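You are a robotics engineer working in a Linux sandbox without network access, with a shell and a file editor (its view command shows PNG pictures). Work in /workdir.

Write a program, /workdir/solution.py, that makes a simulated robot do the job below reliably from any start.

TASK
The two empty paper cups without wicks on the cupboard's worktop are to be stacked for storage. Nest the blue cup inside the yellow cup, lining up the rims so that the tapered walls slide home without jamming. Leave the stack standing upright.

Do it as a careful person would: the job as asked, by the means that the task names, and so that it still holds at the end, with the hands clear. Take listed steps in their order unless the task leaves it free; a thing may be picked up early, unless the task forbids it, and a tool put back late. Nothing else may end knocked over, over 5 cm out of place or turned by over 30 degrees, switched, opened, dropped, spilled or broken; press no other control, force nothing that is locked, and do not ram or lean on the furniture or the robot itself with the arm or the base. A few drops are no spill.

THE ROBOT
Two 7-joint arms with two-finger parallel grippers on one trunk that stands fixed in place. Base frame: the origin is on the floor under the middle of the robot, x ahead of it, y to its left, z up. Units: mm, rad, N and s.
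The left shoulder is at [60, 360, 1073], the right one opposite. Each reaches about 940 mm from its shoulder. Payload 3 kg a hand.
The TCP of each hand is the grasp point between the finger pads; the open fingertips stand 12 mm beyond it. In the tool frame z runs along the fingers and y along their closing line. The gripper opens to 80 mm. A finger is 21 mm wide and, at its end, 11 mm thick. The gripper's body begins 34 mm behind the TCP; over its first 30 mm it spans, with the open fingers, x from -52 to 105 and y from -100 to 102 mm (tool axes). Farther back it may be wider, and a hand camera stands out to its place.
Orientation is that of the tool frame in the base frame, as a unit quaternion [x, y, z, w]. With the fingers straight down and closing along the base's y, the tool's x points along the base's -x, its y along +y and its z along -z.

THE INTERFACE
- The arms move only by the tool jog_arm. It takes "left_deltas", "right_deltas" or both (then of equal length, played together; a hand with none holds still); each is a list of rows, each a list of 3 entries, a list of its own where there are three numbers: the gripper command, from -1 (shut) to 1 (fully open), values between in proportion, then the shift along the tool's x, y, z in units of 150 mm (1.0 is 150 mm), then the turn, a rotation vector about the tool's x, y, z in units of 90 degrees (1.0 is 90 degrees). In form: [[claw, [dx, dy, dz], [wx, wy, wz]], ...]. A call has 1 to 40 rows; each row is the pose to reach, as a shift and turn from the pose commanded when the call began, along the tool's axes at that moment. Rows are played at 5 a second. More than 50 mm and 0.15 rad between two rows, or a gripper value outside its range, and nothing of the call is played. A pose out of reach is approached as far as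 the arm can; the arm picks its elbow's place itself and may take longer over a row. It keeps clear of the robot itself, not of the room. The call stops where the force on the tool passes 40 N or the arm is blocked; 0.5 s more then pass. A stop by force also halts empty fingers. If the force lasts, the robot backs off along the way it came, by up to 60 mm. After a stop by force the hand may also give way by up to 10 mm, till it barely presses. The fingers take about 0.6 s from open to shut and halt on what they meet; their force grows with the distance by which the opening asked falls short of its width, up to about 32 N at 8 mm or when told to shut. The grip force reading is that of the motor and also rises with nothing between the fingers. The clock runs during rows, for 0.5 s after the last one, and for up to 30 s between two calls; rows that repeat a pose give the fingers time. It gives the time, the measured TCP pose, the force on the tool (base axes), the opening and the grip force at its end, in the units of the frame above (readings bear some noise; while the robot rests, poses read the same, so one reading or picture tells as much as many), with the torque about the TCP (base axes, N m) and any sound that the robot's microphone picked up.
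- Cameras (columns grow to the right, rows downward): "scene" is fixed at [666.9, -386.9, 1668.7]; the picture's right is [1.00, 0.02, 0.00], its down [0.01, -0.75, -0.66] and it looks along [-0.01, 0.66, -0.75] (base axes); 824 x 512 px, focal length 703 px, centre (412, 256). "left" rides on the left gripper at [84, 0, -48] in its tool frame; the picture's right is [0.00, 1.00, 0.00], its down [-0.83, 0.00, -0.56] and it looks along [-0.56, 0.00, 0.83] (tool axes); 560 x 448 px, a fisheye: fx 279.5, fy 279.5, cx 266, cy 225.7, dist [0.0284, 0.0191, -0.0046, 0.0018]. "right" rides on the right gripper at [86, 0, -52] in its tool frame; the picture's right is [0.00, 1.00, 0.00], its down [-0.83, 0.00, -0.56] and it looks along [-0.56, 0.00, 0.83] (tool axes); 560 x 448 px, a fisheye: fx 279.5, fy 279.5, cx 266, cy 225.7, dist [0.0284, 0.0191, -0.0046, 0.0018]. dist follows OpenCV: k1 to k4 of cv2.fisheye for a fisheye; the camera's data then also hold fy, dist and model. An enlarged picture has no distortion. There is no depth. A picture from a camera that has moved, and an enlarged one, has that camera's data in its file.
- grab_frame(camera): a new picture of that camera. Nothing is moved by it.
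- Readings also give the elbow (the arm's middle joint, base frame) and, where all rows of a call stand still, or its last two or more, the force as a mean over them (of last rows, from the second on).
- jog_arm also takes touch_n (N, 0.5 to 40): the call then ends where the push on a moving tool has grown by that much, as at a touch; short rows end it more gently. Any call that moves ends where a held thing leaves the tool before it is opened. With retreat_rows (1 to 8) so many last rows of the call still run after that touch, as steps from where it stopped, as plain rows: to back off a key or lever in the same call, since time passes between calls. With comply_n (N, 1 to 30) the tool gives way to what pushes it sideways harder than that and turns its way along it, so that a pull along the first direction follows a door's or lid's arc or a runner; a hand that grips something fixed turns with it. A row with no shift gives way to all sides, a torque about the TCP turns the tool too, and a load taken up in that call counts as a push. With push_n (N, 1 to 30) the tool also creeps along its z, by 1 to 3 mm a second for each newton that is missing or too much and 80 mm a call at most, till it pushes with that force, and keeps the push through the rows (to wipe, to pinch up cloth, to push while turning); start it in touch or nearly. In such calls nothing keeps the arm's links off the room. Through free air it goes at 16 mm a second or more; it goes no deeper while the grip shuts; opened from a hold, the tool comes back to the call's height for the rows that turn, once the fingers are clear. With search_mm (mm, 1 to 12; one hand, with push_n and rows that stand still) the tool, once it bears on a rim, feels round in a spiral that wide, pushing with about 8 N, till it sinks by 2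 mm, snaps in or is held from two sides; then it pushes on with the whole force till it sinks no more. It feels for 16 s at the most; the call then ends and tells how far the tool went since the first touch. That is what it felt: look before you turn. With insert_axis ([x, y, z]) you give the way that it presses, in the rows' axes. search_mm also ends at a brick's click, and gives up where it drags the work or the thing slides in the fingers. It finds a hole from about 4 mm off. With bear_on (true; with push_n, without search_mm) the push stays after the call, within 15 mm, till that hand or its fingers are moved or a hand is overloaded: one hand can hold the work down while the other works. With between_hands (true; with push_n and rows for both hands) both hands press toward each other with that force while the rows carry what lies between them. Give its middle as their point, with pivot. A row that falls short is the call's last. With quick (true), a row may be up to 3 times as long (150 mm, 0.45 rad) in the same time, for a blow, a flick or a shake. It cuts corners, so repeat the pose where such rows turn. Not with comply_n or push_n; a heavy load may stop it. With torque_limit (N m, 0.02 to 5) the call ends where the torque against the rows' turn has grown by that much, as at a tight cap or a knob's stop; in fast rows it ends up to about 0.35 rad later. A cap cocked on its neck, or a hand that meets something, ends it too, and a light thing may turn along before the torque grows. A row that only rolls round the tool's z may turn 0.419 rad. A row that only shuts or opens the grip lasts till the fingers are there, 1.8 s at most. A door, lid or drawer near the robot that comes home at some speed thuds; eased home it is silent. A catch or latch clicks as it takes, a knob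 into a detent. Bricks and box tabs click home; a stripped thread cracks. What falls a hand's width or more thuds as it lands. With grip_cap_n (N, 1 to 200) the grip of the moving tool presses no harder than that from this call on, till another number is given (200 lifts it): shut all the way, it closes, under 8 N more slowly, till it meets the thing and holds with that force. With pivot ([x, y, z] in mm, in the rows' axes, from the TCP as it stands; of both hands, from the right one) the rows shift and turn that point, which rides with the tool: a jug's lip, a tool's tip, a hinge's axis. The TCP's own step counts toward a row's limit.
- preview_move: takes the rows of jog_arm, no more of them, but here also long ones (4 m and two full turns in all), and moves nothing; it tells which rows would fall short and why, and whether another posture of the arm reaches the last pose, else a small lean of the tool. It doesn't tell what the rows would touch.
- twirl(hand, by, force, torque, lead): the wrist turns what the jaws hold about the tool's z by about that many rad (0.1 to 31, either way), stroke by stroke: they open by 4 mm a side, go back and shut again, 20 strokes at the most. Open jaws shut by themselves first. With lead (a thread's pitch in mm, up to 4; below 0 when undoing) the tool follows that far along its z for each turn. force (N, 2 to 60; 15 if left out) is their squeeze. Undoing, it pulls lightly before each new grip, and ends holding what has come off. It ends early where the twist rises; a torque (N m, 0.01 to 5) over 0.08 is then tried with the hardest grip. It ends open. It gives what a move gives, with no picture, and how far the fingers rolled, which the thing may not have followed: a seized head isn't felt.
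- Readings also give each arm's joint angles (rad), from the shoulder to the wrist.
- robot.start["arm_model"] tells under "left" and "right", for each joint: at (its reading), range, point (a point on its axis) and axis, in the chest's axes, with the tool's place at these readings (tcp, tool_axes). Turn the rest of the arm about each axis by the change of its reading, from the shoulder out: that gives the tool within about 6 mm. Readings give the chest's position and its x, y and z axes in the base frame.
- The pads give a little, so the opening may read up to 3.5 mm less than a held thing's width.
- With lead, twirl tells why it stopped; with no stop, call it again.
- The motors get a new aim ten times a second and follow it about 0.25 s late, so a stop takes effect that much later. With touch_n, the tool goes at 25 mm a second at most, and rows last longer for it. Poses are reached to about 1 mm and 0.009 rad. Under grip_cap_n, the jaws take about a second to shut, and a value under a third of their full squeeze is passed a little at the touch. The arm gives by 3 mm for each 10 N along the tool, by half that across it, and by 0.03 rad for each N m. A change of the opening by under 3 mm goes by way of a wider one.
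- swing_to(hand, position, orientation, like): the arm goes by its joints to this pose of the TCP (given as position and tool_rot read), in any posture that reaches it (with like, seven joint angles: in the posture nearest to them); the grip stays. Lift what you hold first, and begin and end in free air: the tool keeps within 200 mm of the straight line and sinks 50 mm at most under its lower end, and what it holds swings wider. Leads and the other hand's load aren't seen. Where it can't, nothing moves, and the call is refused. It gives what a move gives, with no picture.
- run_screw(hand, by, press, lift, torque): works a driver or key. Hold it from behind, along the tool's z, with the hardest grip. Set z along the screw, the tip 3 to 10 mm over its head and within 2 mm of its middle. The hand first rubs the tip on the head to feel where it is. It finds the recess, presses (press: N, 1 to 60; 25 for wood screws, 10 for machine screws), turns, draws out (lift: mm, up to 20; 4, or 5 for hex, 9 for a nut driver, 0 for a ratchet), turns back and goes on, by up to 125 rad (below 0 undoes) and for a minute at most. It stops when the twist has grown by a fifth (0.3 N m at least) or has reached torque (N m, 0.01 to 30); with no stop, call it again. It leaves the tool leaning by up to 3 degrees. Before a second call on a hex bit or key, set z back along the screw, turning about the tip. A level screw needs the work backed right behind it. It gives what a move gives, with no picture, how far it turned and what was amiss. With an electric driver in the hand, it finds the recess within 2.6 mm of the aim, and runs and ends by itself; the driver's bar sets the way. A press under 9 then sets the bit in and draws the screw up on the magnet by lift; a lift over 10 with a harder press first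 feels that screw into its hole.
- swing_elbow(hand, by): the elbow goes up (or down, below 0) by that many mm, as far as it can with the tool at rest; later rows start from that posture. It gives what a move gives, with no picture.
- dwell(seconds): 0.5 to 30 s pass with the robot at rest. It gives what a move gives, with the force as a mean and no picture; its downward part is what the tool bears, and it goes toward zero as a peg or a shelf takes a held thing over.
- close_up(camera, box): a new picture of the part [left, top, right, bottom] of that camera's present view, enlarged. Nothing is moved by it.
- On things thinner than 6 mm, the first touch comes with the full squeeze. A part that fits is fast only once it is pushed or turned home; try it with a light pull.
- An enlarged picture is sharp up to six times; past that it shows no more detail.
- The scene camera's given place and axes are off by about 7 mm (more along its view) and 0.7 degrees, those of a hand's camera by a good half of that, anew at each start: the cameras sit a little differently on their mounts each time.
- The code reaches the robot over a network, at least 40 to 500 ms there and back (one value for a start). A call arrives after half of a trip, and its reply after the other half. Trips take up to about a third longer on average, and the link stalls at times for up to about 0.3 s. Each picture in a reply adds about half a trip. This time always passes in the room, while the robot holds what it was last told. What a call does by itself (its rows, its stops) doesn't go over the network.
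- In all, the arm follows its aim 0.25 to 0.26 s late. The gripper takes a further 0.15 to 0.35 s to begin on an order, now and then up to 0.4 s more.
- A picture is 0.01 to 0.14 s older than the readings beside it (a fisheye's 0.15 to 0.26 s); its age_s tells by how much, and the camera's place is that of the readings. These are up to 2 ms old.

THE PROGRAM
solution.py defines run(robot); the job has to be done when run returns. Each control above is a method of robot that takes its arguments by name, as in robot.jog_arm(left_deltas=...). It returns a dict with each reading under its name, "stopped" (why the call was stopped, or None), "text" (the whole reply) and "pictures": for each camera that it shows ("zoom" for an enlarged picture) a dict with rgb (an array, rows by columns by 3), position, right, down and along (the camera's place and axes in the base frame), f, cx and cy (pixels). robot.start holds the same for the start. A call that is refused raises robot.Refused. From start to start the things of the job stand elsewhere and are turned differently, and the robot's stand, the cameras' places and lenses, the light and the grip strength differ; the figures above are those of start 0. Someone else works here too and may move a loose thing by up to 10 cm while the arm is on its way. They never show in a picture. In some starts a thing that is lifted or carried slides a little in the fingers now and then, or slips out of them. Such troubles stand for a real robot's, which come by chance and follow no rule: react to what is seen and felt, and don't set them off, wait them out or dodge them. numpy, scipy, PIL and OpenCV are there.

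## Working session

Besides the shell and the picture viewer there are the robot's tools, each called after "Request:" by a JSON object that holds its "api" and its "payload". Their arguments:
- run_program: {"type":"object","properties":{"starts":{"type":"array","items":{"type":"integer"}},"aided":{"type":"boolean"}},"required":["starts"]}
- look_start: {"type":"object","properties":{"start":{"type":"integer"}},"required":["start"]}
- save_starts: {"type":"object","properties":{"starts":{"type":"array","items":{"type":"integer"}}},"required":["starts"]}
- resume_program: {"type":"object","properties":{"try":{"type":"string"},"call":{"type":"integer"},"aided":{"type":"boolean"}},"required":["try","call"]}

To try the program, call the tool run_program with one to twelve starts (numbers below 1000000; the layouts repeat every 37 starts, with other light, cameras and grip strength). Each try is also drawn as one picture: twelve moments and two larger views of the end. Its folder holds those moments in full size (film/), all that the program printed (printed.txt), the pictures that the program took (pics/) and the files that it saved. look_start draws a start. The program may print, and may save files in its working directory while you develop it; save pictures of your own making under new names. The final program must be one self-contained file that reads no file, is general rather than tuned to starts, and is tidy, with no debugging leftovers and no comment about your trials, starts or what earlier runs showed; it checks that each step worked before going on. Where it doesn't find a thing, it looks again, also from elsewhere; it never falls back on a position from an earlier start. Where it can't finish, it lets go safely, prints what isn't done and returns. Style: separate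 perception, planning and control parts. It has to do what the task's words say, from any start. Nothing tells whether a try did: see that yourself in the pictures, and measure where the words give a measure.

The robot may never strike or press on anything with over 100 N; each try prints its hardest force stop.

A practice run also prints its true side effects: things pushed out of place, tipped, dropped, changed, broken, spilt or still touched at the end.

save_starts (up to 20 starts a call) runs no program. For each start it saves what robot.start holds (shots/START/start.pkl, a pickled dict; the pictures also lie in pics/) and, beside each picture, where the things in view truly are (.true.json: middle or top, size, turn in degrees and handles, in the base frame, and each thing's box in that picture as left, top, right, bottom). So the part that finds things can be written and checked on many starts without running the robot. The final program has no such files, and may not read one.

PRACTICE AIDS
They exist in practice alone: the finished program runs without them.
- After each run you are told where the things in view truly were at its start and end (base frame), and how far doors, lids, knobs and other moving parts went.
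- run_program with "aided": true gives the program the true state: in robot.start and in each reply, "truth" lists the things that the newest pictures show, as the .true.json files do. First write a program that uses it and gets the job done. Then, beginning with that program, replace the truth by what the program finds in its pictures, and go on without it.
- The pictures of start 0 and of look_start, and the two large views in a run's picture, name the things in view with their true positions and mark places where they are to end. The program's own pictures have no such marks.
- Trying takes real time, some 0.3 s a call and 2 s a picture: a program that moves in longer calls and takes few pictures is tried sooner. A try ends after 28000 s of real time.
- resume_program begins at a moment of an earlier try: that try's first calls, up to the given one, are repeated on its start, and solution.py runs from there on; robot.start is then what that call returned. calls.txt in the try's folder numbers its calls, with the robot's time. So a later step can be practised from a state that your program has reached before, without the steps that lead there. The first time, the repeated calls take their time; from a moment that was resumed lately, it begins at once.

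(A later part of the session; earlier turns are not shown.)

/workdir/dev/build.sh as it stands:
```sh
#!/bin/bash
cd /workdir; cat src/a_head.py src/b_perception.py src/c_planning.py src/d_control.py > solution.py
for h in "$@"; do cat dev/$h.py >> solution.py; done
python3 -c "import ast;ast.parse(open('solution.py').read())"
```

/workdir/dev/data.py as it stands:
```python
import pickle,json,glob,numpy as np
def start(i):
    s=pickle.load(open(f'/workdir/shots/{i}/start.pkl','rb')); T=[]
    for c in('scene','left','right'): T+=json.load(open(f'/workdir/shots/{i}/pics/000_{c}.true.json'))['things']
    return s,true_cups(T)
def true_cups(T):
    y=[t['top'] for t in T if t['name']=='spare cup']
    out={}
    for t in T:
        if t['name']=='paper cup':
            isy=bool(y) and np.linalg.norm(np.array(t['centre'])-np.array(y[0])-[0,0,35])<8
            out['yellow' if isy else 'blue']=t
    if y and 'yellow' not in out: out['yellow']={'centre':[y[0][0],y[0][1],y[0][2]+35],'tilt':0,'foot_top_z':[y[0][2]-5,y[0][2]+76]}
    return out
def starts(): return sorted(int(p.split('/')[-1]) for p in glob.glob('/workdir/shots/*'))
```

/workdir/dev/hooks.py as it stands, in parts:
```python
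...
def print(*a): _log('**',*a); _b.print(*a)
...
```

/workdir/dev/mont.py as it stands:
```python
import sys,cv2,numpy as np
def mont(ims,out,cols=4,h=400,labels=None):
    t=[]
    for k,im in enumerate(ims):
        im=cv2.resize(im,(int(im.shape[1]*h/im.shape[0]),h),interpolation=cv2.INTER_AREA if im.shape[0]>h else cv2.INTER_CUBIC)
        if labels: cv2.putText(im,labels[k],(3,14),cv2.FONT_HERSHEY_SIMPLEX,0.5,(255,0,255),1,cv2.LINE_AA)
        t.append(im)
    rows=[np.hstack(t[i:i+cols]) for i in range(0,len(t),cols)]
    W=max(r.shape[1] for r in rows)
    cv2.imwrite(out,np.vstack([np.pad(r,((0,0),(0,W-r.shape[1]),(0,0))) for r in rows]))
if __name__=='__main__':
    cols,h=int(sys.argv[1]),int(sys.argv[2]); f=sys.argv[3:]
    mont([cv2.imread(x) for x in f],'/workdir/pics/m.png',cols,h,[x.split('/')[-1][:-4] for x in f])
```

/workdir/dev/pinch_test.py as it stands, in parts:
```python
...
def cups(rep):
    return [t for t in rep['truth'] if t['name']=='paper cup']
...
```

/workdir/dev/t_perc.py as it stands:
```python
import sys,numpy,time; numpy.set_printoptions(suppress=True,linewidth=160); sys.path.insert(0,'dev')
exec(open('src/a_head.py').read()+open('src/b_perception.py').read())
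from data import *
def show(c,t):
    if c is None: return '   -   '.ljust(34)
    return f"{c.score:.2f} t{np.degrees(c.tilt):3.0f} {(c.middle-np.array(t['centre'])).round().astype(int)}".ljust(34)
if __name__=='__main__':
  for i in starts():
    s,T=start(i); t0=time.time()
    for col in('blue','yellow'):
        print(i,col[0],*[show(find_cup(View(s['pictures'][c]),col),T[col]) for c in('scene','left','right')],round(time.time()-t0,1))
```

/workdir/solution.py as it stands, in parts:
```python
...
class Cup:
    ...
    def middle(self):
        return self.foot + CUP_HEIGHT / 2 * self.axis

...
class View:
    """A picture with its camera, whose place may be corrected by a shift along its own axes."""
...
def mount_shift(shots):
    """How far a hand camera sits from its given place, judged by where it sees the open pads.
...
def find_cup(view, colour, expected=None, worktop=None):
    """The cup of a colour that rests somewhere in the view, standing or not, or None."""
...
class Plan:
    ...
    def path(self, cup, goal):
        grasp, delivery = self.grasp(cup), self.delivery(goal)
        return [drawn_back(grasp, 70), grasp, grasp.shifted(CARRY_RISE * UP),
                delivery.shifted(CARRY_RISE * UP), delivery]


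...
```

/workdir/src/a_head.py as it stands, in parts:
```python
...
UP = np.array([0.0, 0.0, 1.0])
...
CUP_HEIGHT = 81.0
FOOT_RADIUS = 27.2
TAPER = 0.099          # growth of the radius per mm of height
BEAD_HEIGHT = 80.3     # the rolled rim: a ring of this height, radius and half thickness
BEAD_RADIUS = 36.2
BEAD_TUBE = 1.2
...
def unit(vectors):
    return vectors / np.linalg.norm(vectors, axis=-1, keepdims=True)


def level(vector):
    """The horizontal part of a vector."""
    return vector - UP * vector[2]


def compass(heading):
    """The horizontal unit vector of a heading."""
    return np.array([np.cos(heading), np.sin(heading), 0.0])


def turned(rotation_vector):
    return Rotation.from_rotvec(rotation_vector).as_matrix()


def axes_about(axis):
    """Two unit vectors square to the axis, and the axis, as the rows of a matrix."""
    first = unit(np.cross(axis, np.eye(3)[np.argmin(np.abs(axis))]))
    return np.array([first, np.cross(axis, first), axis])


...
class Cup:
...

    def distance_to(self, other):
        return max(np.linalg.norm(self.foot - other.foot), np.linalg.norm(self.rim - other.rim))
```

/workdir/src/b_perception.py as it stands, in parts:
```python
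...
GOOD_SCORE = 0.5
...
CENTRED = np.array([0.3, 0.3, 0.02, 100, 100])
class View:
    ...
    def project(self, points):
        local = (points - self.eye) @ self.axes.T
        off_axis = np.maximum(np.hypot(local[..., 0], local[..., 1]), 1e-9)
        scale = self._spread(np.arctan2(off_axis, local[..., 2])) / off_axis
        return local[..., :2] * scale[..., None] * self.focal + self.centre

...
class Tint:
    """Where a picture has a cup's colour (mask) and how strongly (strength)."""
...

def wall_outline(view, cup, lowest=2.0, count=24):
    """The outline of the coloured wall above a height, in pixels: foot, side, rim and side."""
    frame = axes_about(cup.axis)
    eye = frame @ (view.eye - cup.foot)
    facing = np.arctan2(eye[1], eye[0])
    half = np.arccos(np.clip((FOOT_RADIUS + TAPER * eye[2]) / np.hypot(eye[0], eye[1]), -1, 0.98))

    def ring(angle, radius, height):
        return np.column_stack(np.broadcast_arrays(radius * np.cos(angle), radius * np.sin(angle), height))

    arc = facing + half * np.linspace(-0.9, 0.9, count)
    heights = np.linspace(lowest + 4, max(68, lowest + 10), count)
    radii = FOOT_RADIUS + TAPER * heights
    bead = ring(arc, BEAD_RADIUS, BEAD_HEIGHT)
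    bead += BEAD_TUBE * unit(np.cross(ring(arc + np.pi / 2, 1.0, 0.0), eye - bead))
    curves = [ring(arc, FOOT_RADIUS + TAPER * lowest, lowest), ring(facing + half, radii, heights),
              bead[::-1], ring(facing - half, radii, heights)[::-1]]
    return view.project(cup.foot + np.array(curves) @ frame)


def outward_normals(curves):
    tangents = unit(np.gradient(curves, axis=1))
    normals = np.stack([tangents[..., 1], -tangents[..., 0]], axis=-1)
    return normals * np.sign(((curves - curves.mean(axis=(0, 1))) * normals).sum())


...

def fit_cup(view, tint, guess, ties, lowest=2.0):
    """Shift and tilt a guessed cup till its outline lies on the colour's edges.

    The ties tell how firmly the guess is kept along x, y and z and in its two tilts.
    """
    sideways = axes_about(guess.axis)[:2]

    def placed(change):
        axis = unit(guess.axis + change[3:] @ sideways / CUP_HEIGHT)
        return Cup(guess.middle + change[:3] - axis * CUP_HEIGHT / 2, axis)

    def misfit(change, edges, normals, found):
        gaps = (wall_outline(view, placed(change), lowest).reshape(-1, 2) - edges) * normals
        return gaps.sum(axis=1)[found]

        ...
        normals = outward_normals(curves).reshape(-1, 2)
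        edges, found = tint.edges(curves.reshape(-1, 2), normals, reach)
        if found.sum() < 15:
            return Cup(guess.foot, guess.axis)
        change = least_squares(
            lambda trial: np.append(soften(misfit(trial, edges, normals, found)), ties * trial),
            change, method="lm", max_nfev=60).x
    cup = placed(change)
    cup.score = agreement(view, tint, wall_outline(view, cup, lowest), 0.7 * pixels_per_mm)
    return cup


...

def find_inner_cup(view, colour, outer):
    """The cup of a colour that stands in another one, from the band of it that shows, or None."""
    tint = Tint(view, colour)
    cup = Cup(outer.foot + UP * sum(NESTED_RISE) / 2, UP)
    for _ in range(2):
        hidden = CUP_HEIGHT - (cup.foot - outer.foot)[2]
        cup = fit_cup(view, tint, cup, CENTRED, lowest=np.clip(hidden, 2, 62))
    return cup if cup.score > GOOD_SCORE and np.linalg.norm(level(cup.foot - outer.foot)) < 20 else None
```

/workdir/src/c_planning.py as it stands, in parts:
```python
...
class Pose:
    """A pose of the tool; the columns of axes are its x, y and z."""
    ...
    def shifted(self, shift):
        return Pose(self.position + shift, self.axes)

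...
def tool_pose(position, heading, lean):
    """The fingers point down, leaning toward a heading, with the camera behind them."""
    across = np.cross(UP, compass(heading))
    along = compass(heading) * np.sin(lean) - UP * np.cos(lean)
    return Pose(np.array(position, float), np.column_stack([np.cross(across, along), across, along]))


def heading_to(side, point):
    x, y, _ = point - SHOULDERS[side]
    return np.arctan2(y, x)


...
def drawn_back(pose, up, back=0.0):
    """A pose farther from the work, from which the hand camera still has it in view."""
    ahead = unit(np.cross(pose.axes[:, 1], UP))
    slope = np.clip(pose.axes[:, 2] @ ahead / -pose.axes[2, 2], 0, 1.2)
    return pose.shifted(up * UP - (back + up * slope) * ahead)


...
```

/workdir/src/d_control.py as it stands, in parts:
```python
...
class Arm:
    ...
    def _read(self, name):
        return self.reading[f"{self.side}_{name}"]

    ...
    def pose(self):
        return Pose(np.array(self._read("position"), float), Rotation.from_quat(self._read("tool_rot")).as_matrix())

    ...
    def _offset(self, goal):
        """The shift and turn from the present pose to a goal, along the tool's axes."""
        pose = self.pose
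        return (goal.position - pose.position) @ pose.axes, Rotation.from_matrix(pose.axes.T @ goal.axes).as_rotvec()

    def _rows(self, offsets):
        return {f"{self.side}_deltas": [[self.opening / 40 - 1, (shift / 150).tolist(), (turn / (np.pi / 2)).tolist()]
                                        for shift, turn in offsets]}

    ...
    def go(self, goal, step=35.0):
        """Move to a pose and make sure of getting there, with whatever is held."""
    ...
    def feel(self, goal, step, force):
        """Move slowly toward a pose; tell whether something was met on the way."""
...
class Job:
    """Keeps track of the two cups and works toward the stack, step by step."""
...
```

Request:
{"api": "run_program", "payload": {"starts": [37,38,40,46,47,50], "aided": true}}

```text
start 37: the program ran to its end; ended at 90 s after 54 calls; force stops 0; side effects: none; picture: runs/019_start37/film.png
truly, at the start (base frame, mm): paper cup middle [607.0, 55.0, 950.0], turned -103.0 degrees; spare cup top [730.0, 68.0, 915.0], turned 90.0 degrees; index card middle [715.0, 400.0, 911.0], turned -93.0 degrees; index card middle [715.0, 230.0, 911.0], turned -91.0 degrees; paper cup middle [730.0, 68.0, 950.0], turned 90.0 degrees; ink pad middle [850.0, 330.0, 917.0], turned -90.0 degrees; rubber stamp middle [850.0, 450.0, 942.0], turned -90.0 degrees; seedless watermelon candle middle [690.0, 630.0, 947.0], turned 180.0 degrees
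truly, at the end (base frame, mm): paper cup middle [730.0, 67.0, 981.0], turned -100.0 degrees; spare cup top [730.0, 67.0, 915.0], turned 88.0 degrees; paper cup middle [730.0, 67.0, 950.0], turned 88.0 degrees; index card middle [715.0, 230.0, 911.0], turned -91.0 degrees; ink pad middle [850.0, 330.0, 917.0], turned -90.0 degrees; box lid middle [1005.0, 90.0, 982.0], turned -86.0 degrees; index card middle [715.0, 400.0, 911.0], turned -93.0 degrees; gift box middle [1005.0, 90.0, 946.0], turned -86.0 degrees; box lid middle [1005.0, -110.0, 982.0], turned -89.0 degrees; gift box middle [1005.0, -110.0, 946.0], turned -89.0 degrees; rubber stamp middle [850.0, 450.0, 942.0], turned -90.0 degrees
truly, parts that move: dial turns from 0 (shut) to 355 (open) degrees: 0 at the start, 0 to 0 on the way, 0 at the end
35/171 6:34/171 10:33/171 14:32/171 18:32/171 22:30/172 28:30/172 end 31/172
Done: the blue cup is nested in the yellow one.

start 38: the program ran to its end; ended at 57 s after 42 calls; force stops 0; side effects: none; picture: runs/019_start38/film.png
truly, at the start (base frame, mm): paper cup middle [747.0, 161.0, 950.0], turned 99.0 degrees; spare cup top [631.0, -202.0, 915.0], turned -50.0 degrees; index card middle [661.0, 180.0, 911.0], turned -91.0 degrees; index card middle [661.0, 350.0, 911.0], turned -92.0 degrees; paper cup middle [631.0, -202.0, 950.0], turned -50.0 degrees; ink pad middle [900.0, 280.0, 917.0], turned -90.0 degrees; box lid middle [951.0, 40.0, 982.0], turned -86.0 degrees
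truly, at the end (base frame, mm): paper cup middle [630.0, -202.0, 985.0], turned 74.0 degrees; spare cup top [630.0, -202.0, 915.0], turned -50.0 degrees; paper cup middle [630.0, -202.0, 950.0], turned -50.0 degrees; index card middle [661.0, 180.0, 911.0], turned -91.0 degrees; box lid middle [951.0, -160.0, 982.0], turned -89.0 degrees; gift box middle [951.0, -160.0, 946.0], turned -89.0 degrees; box lid middle [951.0, 40.0, 982.0], turned -86.0 degrees; gift box middle [951.0, 40.0, 946.0], turned -86.0 degrees
truly, parts that move: dial turns from 0 (shut) to 355 (open) degrees: 0 at the start, 0 to 0 on the way, 0 at the end
far
Done: the blue cup is nested in the yellow one.

start 40: the program ran to its end; ended at 74 s after 53 calls; force stops 0; side effects: none; picture: runs/019_start40/film.png
truly, at the start (base frame, mm): paper cup middle [740.0, -5.0, 950.0], turned 5.0 degrees; spare cup top [668.0, -149.0, 915.0], turned 50.0 degrees; index card middle [591.0, 180.0, 911.0], turned -91.0 degrees; index card middle [591.0, 350.0, 911.0], turned -93.0 degrees; paper cup middle [668.0, -149.0, 950.0], turned 50.0 degrees; ink pad middle [850.0, 280.0, 917.0], turned -90.0 degrees
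truly, at the end (base frame, mm): paper cup middle [668.0, -150.0, 978.0], turned -4.0 degrees; spare cup top [668.0, -150.0, 915.0], turned 49.0 degrees; paper cup middle [668.0, -150.0, 950.0], turned 49.0 degrees; box lid middle [881.0, -160.0, 982.0], turned -89.0 degrees; gift box middle [881.0, -160.0, 946.0], turned -89.0 degrees; box lid middle [881.0, 40.0, 982.0], turned -86.0 degrees; gift box middle [881.0, 40.0, 946.0], turned -86.0 degrees; index card middle [591.0, 180.0, 911.0], turned -91.0 degrees; index card middle [591.0, 350.0, 911.0], turned -93.0 degrees
truly, parts that move: dial turns from 0 (shut) to 355 (open) degrees: 0 at the start, 0 to 0 on the way, 0 at the end
35/305 6:34/305 10:33/305 14:33/306 18:32/306 22:32/306 28:27/306 end 28/307
Done: the blue cup is nested in the yellow one.

start 46: the program ran to its end; ended at 101 s after 61 calls; force stops 0; side effects: none; picture: runs/019_start46/film.png
truly, at the start (base frame, mm): paper cup middle [756.0, 298.0, 950.0], turned 51.0 degrees; spare cup top [652.0, -12.0, 915.0], turned -3.0 degrees; index card middle [660.0, 279.0, 911.0], turned -91.0 degrees; index card middle [660.0, 449.0, 911.0], turned -93.0 degrees; paper cup middle [652.0, -12.0, 950.0], turned -3.0 degrees; seedless watermelon candle middle [690.0, 580.0, 947.0], turned 180.0 degrees
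truly, at the end (base frame, mm): paper cup middle [651.0, -14.0, 979.0], turned 29.0 degrees; spare cup top [651.0, -14.0, 915.0], turned 2.0 degrees; paper cup middle [651.0, -14.0, 950.0], turned 2.0 degrees; index card middle [660.0, 279.0, 911.0], turned -91.0 degrees; box lid middle [950.0, -61.0, 982.0], turned -89.0 degrees; box lid middle [950.0, 139.0, 982.0], turned -86.0 degrees; gift box middle [950.0, -61.0, 946.0], turned -89.0 degrees; ink pad middle [850.0, 280.0, 917.0], turned -90.0 degrees; gift box middle [950.0, 139.0, 946.0], turned -86.0 degrees
truly, parts that move: dial turns from 0 (shut) to 355 (open) degrees: 0 at the start, 0 to 0 on the way, 0 at the end
35/31 6:33/30 10:33/30 14:32/30 18:32/30 22:28/29 28:29/28 end 29/27
Done: the blue cup is nested in the yellow one.

start 47: the program ran to its end; ended at 89 s after 53 calls; force stops 0; side effects: none; picture: runs/019_start47/film.png
truly, at the start (base frame, mm): paper cup middle [555.0, -400.0, 950.0], turned 76.0 degrees; spare cup top [433.0, -359.0, 915.0], turned 63.0 degrees; paper cup middle [433.0, -359.0, 950.0], turned 63.0 degrees
truly, at the end (base frame, mm): paper cup middle [436.0, -350.0, 977.0], turned 68.0 degrees; spare cup top [436.0, -350.0, 915.0], turned 68.0 degrees; paper cup middle [436.0, -350.0, 950.0], turned 68.0 degrees; index card middle [692.0, -296.0, 911.0], turned -136.0 degrees
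32/4 6:31/3 10:29/2 14:28/1 18:26/0 22:26/0 28:26/0 end 27/0
Done: the blue cup is nested in the yellow one.

start 50: the program ran to its end; ended at 89 s after 62 calls; force stops 0; side effects: none; picture: runs/019_start50/film.png
truly, at the start (base frame, mm): paper cup middle [571.0, 113.0, 950.0], turned 103.0 degrees; spare cup top [665.0, -81.0, 915.0], turned -110.0 degrees; index card middle [660.0, 314.0, 911.0], turned -93.0 degrees; index card middle [660.0, 144.0, 911.0], turned -91.0 degrees; paper cup middle [665.0, -81.0, 950.0], turned -110.0 degrees; ink pad middle [850.0, 330.0, 917.0], turned -90.0 degrees; rubber stamp middle [850.0, 450.0, 942.0], turned -90.0 degrees; seedless watermelon candle middle [690.0, 630.0, 947.0], turned 180.0 degrees
truly, at the end (base frame, mm): paper cup middle [662.0, -91.0, 978.0], turned 98.0 degrees; spare cup top [662.0, -91.0, 915.0], turned -106.0 degrees; paper cup middle [662.0, -91.0, 950.0], turned -106.0 degrees; index card middle [660.0, 144.0, 911.0], turned -91.0 degrees; box lid middle [950.0, 4.0, 982.0], turned -86.0 degrees; gift box middle [950.0, 4.0, 946.0], turned -86.0 degrees; box lid middle [950.0, -196.0, 982.0], turned -89.0 degrees; gift box middle [950.0, -196.0, 946.0], turned -89.0 degrees; index card middle [660.0, 314.0, 911.0], turned -93.0 degrees
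34/209 6:32/208 10:32/207 14:31/207 18:31/207 22:30/206 28:27/205 end 28/204
Done: the blue cup is nested in the yellow one.
```

```bash
cd /workdir && cat > dev/press.py <<'EOF'

_att=Job.attempt
def _tr(s):
    r=s.robot.grab_frame(camera=s.arm.side)
    c=sorted([t for t in r['truth'] if t['name']=='paper cup'],key=lambda t:-t['centre'][2])
    return f"{c[0]['centre'][2]-c[1]['centre'][2]:.0f}/{(c[0]['yaw']-c[1]['yaw'])%22.5:.0f}@{c[1]['centre'][0]:.0f},{c[1]['centre'][1]:.0f},{c[1]['yaw']:.0f}" if len(c)==2 else '?'
def _att2(s):
    _att(s)
    a=s.arm; b=s.cups['blue']
    h=heading_to(a.side,b.foot)
    lean=np.arcsin(a.pose.axes[:,2]@compass(h))
    a.opening=61
    out=[round(np.degrees(lean)),_tr(s)]
    p=tool_pose(b.rim,h,lean); p=p.shifted(-p.axes@np.array([10.5*min(1,lean/0.1),0,12]))
    a.go(p.shifted(25*UP)); a.go(p.shifted(8*UP))
    a.feel(p.shifted(-8*UP),1.5,3)
    out.append(f"dz{(a.pose.position-p.position)[2]:.1f}")
    for n in (12,20):
        q=a.pose
        offs=[a._offset(Pose(b.rim+turned(UP*t)@(q.position-b.rim),turned(UP*t)@q.axes)) for t in np.radians([0,0,0,0,3,6,9,12,9,6,3,0,-3,-6,-9,-12,-9,-6,-3,0,0,0])]
        a.reading=s.robot.jog_arm(**a._rows(offs),push_n=n,insert_axis=(-UP@q.axes).tolist())
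        out.append(f"{n}:{_tr(s)} F{a._read('force')} {a.reading['stopped'] or ''}")
    a.go(a.pose.shifted(50*UP)); a.go(drawn_back(a.pose,15,60))
    print(*out,'end',_tr(s))
Job.attempt=_att2
EOF
dev/build.sh hooks press
```

```text
(no output)
```

Request:
{"api": "run_program", "payload": {"starts": [37,38,40,46], "aided": true}}

```text
start 37: the program ran to its end; ended at 83 s after 48 calls; force stops 0; side effects: none; picture: runs/020_start37/film.png
truly, at the start (base frame, mm): paper cup middle [607.0, 55.0, 950.0], turned -103.0 degrees; spare cup top [730.0, 68.0, 915.0], turned 90.0 degrees; index card middle [715.0, 400.0, 911.0], turned -93.0 degrees; index card middle [715.0, 230.0, 911.0], turned -91.0 degrees; paper cup middle [730.0, 68.0, 950.0], turned 90.0 degrees; ink pad middle [850.0, 330.0, 917.0], turned -90.0 degrees; rubber stamp middle [850.0, 450.0, 942.0], turned -90.0 degrees; seedless watermelon candle middle [690.0, 630.0, 947.0], turned 180.0 degrees
truly, at the end (base frame, mm): paper cup middle [730.0, 67.0, 977.0], turned -106.0 degrees; spare cup top [730.0, 67.0, 915.0], turned 96.0 degrees; paper cup middle [730.0, 67.0, 950.0], turned 96.0 degrees; index card middle [715.0, 230.0, 911.0], turned -91.0 degrees; box lid middle [1005.0, 90.0, 982.0], turned -86.0 degrees; ink pad middle [850.0, 330.0, 917.0], turned -90.0 degrees; gift box middle [1005.0, 90.0, 946.0], turned -86.0 degrees; index card middle [715.0, 400.0, 911.0], turned -93.0 degrees; box lid middle [1005.0, -110.0, 982.0], turned -89.0 degrees; gift box middle [1005.0, -110.0, 946.0], turned -89.0 degrees; rubber stamp middle [850.0, 450.0, 942.0], turned -90.0 degrees
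truly, parts that move: dial turns from 0 (shut) to 355 (open) degrees: 0 at the start, 0 to 0 on the way, 0 at the end
15 31/2@730,68,94 dz-0.4 12:28/0@729,67,96 F[0.4, 0.1, 11.4]  20:27/0@730,67,96 F[0.7, -0.6, 19.3]  end 27/0@730,67,96
Done: the blue cup is nested in the yellow one.

start 38: the program ran to its end; ended at 68 s after 44 calls; force stops 0; side effects: none; picture: runs/020_start38/film.png
truly, at the start (base frame, mm): paper cup middle [747.0, 161.0, 950.0], turned 99.0 degrees; spare cup top [631.0, -202.0, 915.0], turned -50.0 degrees; index card middle [661.0, 180.0, 911.0], turned -91.0 degrees; index card middle [661.0, 350.0, 911.0], turned -92.0 degrees; paper cup middle [631.0, -202.0, 950.0], turned -50.0 degrees; ink pad middle [900.0, 280.0, 917.0], turned -90.0 degrees; box lid middle [951.0, 40.0, 982.0], turned -86.0 degrees
truly, at the end (base frame, mm): paper cup middle [632.0, -201.0, 974.0], turned 70.0 degrees; spare cup top [632.0, -201.0, 915.0], turned -43.0 degrees; paper cup middle [632.0, -201.0, 950.0], turned -43.0 degrees; box lid middle [951.0, -160.0, 982.0], turned -89.0 degrees; index card middle [661.0, 180.0, 911.0], turned -91.0 degrees; gift box middle [951.0, -160.0, 946.0], turned -89.0 degrees; box lid middle [951.0, 40.0, 982.0], turned -86.0 degrees; gift box middle [951.0, 40.0, 946.0], turned -86.0 degrees
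truly, parts that move: dial turns from 0 (shut) to 355 (open) degrees: 0 at the start, 0 to 0 on the way, 0 at the end
22 34/8@632,-201,-50 dz0.3 12:24/0@632,-200,-43 F[-0.8, 0.1, 11.4]  20:24/0@631,-201,-43 F[-1.1, 0.1, 19.6]  end 24/0@632,-201,-43
Done: the blue cup is nested in the yellow one.

start 40: the program ran to its end; ended at 68 s after 45 calls; force stops 0; side effects: none; picture: runs/020_start40/film.png
truly, at the start (base frame, mm): paper cup middle [740.0, -5.0, 950.0], turned 5.0 degrees; spare cup top [668.0, -149.0, 915.0], turned 50.0 degrees; index card middle [591.0, 180.0, 911.0], turned -91.0 degrees; index card middle [591.0, 350.0, 911.0], turned -93.0 degrees; paper cup middle [668.0, -149.0, 950.0], turned 50.0 degrees; ink pad middle [850.0, 280.0, 917.0], turned -90.0 degrees
truly, at the end (base frame, mm): paper cup middle [668.0, -149.0, 982.0], turned -1.0 degrees; spare cup top [668.0, -149.0, 915.0], turned 49.0 degrees; paper cup middle [668.0, -149.0, 950.0], turned 49.0 degrees; box lid middle [881.0, -160.0, 982.0], turned -89.0 degrees; gift box middle [881.0, -160.0, 946.0], turned -89.0 degrees; box lid middle [881.0, 40.0, 982.0], turned -86.0 degrees; gift box middle [881.0, 40.0, 946.0], turned -86.0 degrees; index card middle [591.0, 180.0, 911.0], turned -91.0 degrees; index card middle [591.0, 350.0, 911.0], turned -93.0 degrees
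truly, parts that move: dial turns from 0 (shut) to 355 (open) degrees: 0 at the start, 0 to 0 on the way, 0 at the end
15 34/16@667,-150,51 dz-0.6 12:32/16@668,-149,50 F[0.2, 1.2, 11.5]  20:31/18@668,-149,49 F[0.4, 0.0, 19.7]  end 32/18@668,-149,49
Done: the blue cup is nested in the yellow one.

start 46: the program ran to its end; ended at 91 s after 52 calls; force stops 0; side effects: none; picture: runs/020_start46/film.png
truly, at the start (base frame, mm): paper cup middle [756.0, 298.0, 950.0], turned 51.0 degrees; spare cup top [652.0, -12.0, 915.0], turned -3.0 degrees; index card middle [660.0, 279.0, 911.0], turned -91.0 degrees; index card middle [660.0, 449.0, 911.0], turned -93.0 degrees; paper cup middle [652.0, -12.0, 950.0], turned -3.0 degrees; seedless watermelon candle middle [690.0, 580.0, 947.0], turned 180.0 degrees
truly, at the end (base frame, mm): paper cup middle [651.0, -13.0, 978.0], turned 21.0 degrees; spare cup top [651.0, -13.0, 915.0], turned -1.0 degrees; paper cup middle [651.0, -13.0, 950.0], turned -1.0 degrees; index card middle [660.0, 279.0, 911.0], turned -91.0 degrees; box lid middle [950.0, -61.0, 982.0], turned -89.0 degrees; box lid middle [950.0, 139.0, 982.0], turned -86.0 degrees; gift box middle [950.0, -61.0, 946.0], turned -89.0 degrees; gift box middle [950.0, 139.0, 946.0], turned -86.0 degrees; ink pad middle [850.0, 280.0, 917.0], turned -90.0 degrees
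truly, parts that move: dial turns from 0 (shut) to 355 (open) degrees: 0 at the start, 0 to 0 on the way, 0 at the end
15 29/22@651,-13,-1 dz-0.3 12:28/0@651,-13,-2 F[-1.6, -0.7, 10.0]  20:28/22@651,-13,-1 F[0.3, 0.6, 20.0]  end 28/22@651,-13,-1
Done: the blue cup is nested in the yellow one.
```

```bash
cd /workdir && cp -r src src_v1 && python3 - <<'EOF'
import re
p='src/b_perception.py'; s=open(p).read()
old=s[s.index('def wall_outline'):s.index('def outward_normals')]
new='''def wall_outline(view, cup, outer=None, count=24):
    """The outline of the coloured wall in pixels: foot, side, rim and side.

    Of a cup that stands in an outer one, only the band above that one's rim is outlined.
    """
    frame = axes_about(cup.axis)
    eye = frame @ (view.eye - cup.foot)
    facing = np.arctan2(eye[1], eye[0])
    half = np.arccos(np.clip((FOOT_RADIUS + TAPER * eye[2]) / np.hypot(eye[0], eye[1]), -1, 0.98))
    arc = facing + half * np.linspace(-0.9, 0.9, count)

    def ring(angle, radius, height):
        return np.column_stack(np.broadcast_arrays(radius * np.cos(angle), radius * np.sin(angle), height))

    def bead_edge(foot, downward):
        bead = foot + ring(arc, BEAD_RADIUS, BEAD_HEIGHT)
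        return bead + downward * BEAD_TUBE * unit(np.cross(ring(arc + np.pi / 2, 1.0, 0.0), eye - bead))

    if outer is None:
        lowest, bottom = 2.0, ring(arc, FOOT_RADIUS + TAPER * 2.0, 2.0)
    else:
        outer_foot = frame @ (outer.foot - cup.foot)
        lowest, bottom = np.clip(outer_foot[2] + CUP_HEIGHT, 2, 62), bead_edge(outer_foot, -1)
    heights = np.linspace(lowest + 4, max(68, lowest + 10), count)
    radii = FOOT_RADIUS + TAPER * heights
    curves = [bottom, ring(facing + half, radii, heights),
              bead_edge(0.0, 1)[::-1], ring(facing - half, radii, heights)[::-1]]
    return view.project(cup.foot + np.array(curves) @ frame)


'''
s=s.replace(old,new)
s=s.replace('def fit_cup(view, tint, guess, ties, lowest=2.0):','def fit_cup(view, tint, guess, ties, outer=None):')
s=s.replace('placed(change), lowest)','placed(change), outer)').replace('wall_outline(view, cup, lowest)','wall_outline(view, cup, outer)')
old=s[s.index('def find_inner_cup'):]
new='''def find_inner_cup(view, colour, outer):
    """The cup of a colour that stands in another one, from the band of it that shows, or None."""
    tint = Tint(view, colour)
    fits = [fit_cup(view, tint, Cup(outer.foot + rise * UP, UP), CENTRED, outer) for rise in (28, 42, 56)]
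    cup = max(fits, key=lambda cup: cup.score)
    return cup if cup.score > GOOD_SCORE and cup.stands_in(outer) else None
'''
s=s.replace(old,new)
open(p,'w').write(s)
p='src/a_head.py'; s=open(p).read()
s=s.replace('''    def distance_to(self, other):''','''    def stands_in(self, other):
        offset = self.foot - other.foot
        return self.upright and other.upright and np.linalg.norm(level(offset)) < 15 and offset[2] < CUP_HEIGHT - 10

    def distance_to(self, other):''')
open(p,'w').write(s)
EOF
dev/build.sh; cat dev/t_seam.py | head -20; ls runs/020_start38/*.pkl
```

```text
import sys; sys.path.insert(0,'dev')
from t_perc import *
from mont import mont
def load(run):
    n=int(run.split('start')[1]); fs=sorted(glob.glob(run+'/v*.pkl')); R=[pickle.load(open(f,'rb')) for f in fs]; r=R[0]; s=r['side']
    sh=mount_shift([(r['pictures'][s],np.array(r['arm'][s+'_position']),Rotation.from_quat(r['arm'][s+'_tool_rot']).as_matrix())])
    return [(f,r,View(r['pictures'][s],sh)) for f,r in zip(fs,R) if s in r['pictures']]
def unwrap(v,c,yaw,inner):
    a=np.radians(yaw+np.arange(0,360,0.5)); z=np.arange(79,2,-0.5); A,Z=np.meshgrid(a,z); rad=FOOT_RADIUS+TAPER*Z-(0.5 if inner else 0)
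    n=np.stack([np.cos(A),np.sin(A),0*A],-1); P=c.foot+n*rad[...,None]+c.axis*Z[...,None]
    px=v.project(P).astype(np.float32); im=cv2.remap(v.rgb.astype(np.uint8),px[...,0],px[...,1],cv2.INTER_CUBIC)
    d=v.eye-P; face=((n-TAPER*UP)*d).sum(-1)>0
    if inner:
        t=(81-Z)/d[...,2]; q=P+d*t[...,None]-c.rim; ok=~face&(t>0)&(np.hypot(q[...,0],q[...,1])<34)
    else: ok=face
    return im*ok[...,None]
if __name__=='__main__':
  rows=[]
  for run in sorted(glob.glob('runs/015_start*')):
    L=load(run)
runs/020_start38/v01_watch.pkl
runs/020_start38/v02_watch.pkl
runs/020_start38/v03_watch.pkl
runs/020_start38/v04_check_hold.pkl
runs/020_start38/v05_check_hold.pkl
runs/020_start38/v06_is_stacked.pkl
runs/020_start38/v07__att2.pkl
runs/020_start38/v08__att2.pkl
runs/020_start38/v09__att2.pkl
runs/020_start38/v10__att2.pkl
```

```bash
cd /workdir && head -8 dev/t_perc.py; cat dev/mont.py; cat > dev/t_inner.py <<'EOF'
import sys,glob,pickle; sys.path.insert(0,'.'); sys.path.insert(0,'dev')
from solution import *
from mont import mont
def load(run):
    fs=sorted(glob.glob(run+'/v*.pkl')); R=[pickle.load(open(f,'rb')) for f in fs]; r=R[0]; s=r['side']
    sh=mount_shift([(r['pictures'][s],np.array(r['arm'][s+'_position']),Rotation.from_quat(r['arm'][s+'_tool_rot']).as_matrix())])
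    return [(f,r,View(r['pictures'][s],sh)) for f,r in zip(fs,R) if s in r['pictures']]
if __name__=='__main__':
  ims=[]
  for run in sorted(glob.glob('runs/017_*')+glob.glob('runs/02[0]_*')+glob.glob('runs/019_*')):
    L=load(run); f,r,v=L[-1]
    T=sorted([t['centre'] for t in r['truth'] if t['name']=='paper cup'],key=lambda c:c[2])
    y=find_cup(v,'yellow',None,910); b=find_inner_cup(v,'blue',y) if y else None; fb=find_cup(v,'blue',None,910)
    print(run[5:],None if y is None else ((y.middle-T[0]).round(1),round(y.score,2)),None if b is None else ((b.middle-T[1]).round(1),round(b.score,2)),T[1][2]-T[0][2],fb and (fb.middle.round(),round(fb.score,2)))
    im=v.rgb.astype(np.uint8).copy()
    if b:
        for p in wall_outline(v,b,y).reshape(-1,2): cv2.circle(im,tuple(p.round().astype(int)),1,(255,0,0),-1)
    ims.append(im)
  cv2.imwrite('/tmp/m.png',np.vstack([np.hstack(ims[-3:]),np.hstack(ims[:3])])[...,::-1])
EOF
python3 dev/t_inner.py
```

```text
import sys,numpy,time; numpy.set_printoptions(suppress=True,linewidth=160); sys.path.insert(0,'dev')
exec(open('src/a_head.py').read()+open('src/b_perception.py').read())
from data import *
def show(c,t):
    if c is None: return '   -   '.ljust(34)
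    return f"{c.score:.2f} t{np.degrees(c.tilt):3.0f} {(c.middle-np.array(t['centre'])).round().astype(int)}".ljust(34)
if __name__=='__main__':
  for i in starts():
import sys,cv2,numpy as np
def mont(ims,out,cols=4,h=400,labels=None):
    t=[]
    for k,im in enumerate(ims):
        im=cv2.resize(im,(int(im.shape[1]*h/im.shape[0]),h),interpolation=cv2.INTER_AREA if im.shape[0]>h else cv2.INTER_CUBIC)
        if labels: cv2.putText(im,labels[k],(3,14),cv2.FONT_HERSHEY_SIMPLEX,0.5,(255,0,255),1,cv2.LINE_AA)
        t.append(im)
    rows=[np.hstack(t[i:i+cols]) for i in range(0,len(t),cols)]
    W=max(r.shape[1] for r in rows)
    cv2.imwrite(out,np.vstack([np.pad(r,((0,0),(0,W-r.shape[1]),(0,0))) for r in rows]))
if __name__=='__main__':
    cols,h=int(sys.argv[1]),int(sys.argv[2]); f=sys.argv[3:]
    mont([cv2.imread(x) for x in f],'/workdir/pics/m.png',cols,h,[x.split('/')[-1][:-4] for x in f])
017_start116 (array([0.5, 0.3, 0.6]), np.float64(0.95)) (array([ 0.3,  0.3, -0.6]), np.float64(0.85)) 35.0 None
017_start153 (array([-1.2,  1.4,  0.7]), np.float64(0.97)) (array([-0.9,  0.5, -0.2]), np.float64(0.81)) 29.0 None
017_start190 (array([-0.3, -0.7,  0.6]), np.float64(0.96)) (array([ 0. , -0.3,  0.1]), np.float64(0.84)) 34.0 None
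017_start227 (array([-0.3, -0. ,  0.6]), np.float64(0.91)) (array([ 0.5, -0.1, -0.8]), np.float64(0.78)) 34.0 None
017_start42 (array([-0.2, -0.4,  0.5]), np.float64(0.93)) (array([ 0.2, -0.4, -0.3]), np.float64(0.8)) 34.0 None
017_start44 (array([-2.6,  0.1,  0.7]), np.float64(0.97)) (array([-1. , -0.7, -0.7]), np.float64(0.84)) 29.0 None
017_start79 (array([-1.6,  2. ,  0.7]), np.float64(0.96)) (array([-1. ,  1.2, -0.6]), np.float64(0.85)) 35.0 None
017_start81 (array([-2. , -0.3,  0.7]), np.float64(0.95)) (array([-0.7, -0.8, -0.3]), np.float64(0.7)) 29.0 None
019_start37 (array([-1. ,  1.1,  0.6]), np.float64(0.89)) (array([-1.2,  0.8,  0.3]), np.float64(0.64)) 31.0 None
019_start38 (array([-0.6,  1. ,  0.6]), np.float64(0.96)) (array([-0.3,  0.3, -0.7]), np.float64(0.87)) 35.0 None
019_start40 (array([-1.1, -0.4,  0.6]), np.float64(0.93)) (array([-1.2, -0.5,  0.4]), np.float64(0.77)) 28.0 None
019_start46 (array([-0.2, -1.1,  0.6]), np.float64(0.91)) (array([ 0. , -1.1,  0.3]), np.float64(0.65)) 29.0 None
019_start47 (array([-2.8, -0.7,  0.6]), np.float64(0.94)) (array([-2.9, -0.7,  1.1]), np.float64(0.68)) 27.0 None
019_start50 (array([-1.6, -1.3,  0.6]), np.float64(0.93)) (array([-1.7, -0.6,  1.4]), np.float64(0.57)) 28.0 None
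020_start37 (array([-2. ,  0.9,  0.6]), np.float64(0.9)) (array([-1.6,  0.5, -0.1]), np.float64(0.8)) 27.0 None
020_start38 (array([-0.7,  0.9,  0.5]), np.float64(0.94)) (array([-0.7,  0.9, -0.1]), np.float64(0.85)) 24.0 None
020_start40 (array([-1.6, -0.7,  0.6]), np.float64(0.93)) (array([-1. , -0.5, -0.3]), np.float64(0.79)) 32.0 None
020_start46 (array([-0.2, -0.6,  0.5]), np.float64(0.92)) (array([ 0.4, -0.8, -0.4]), np.float64(0.78)) 28.0 None
```

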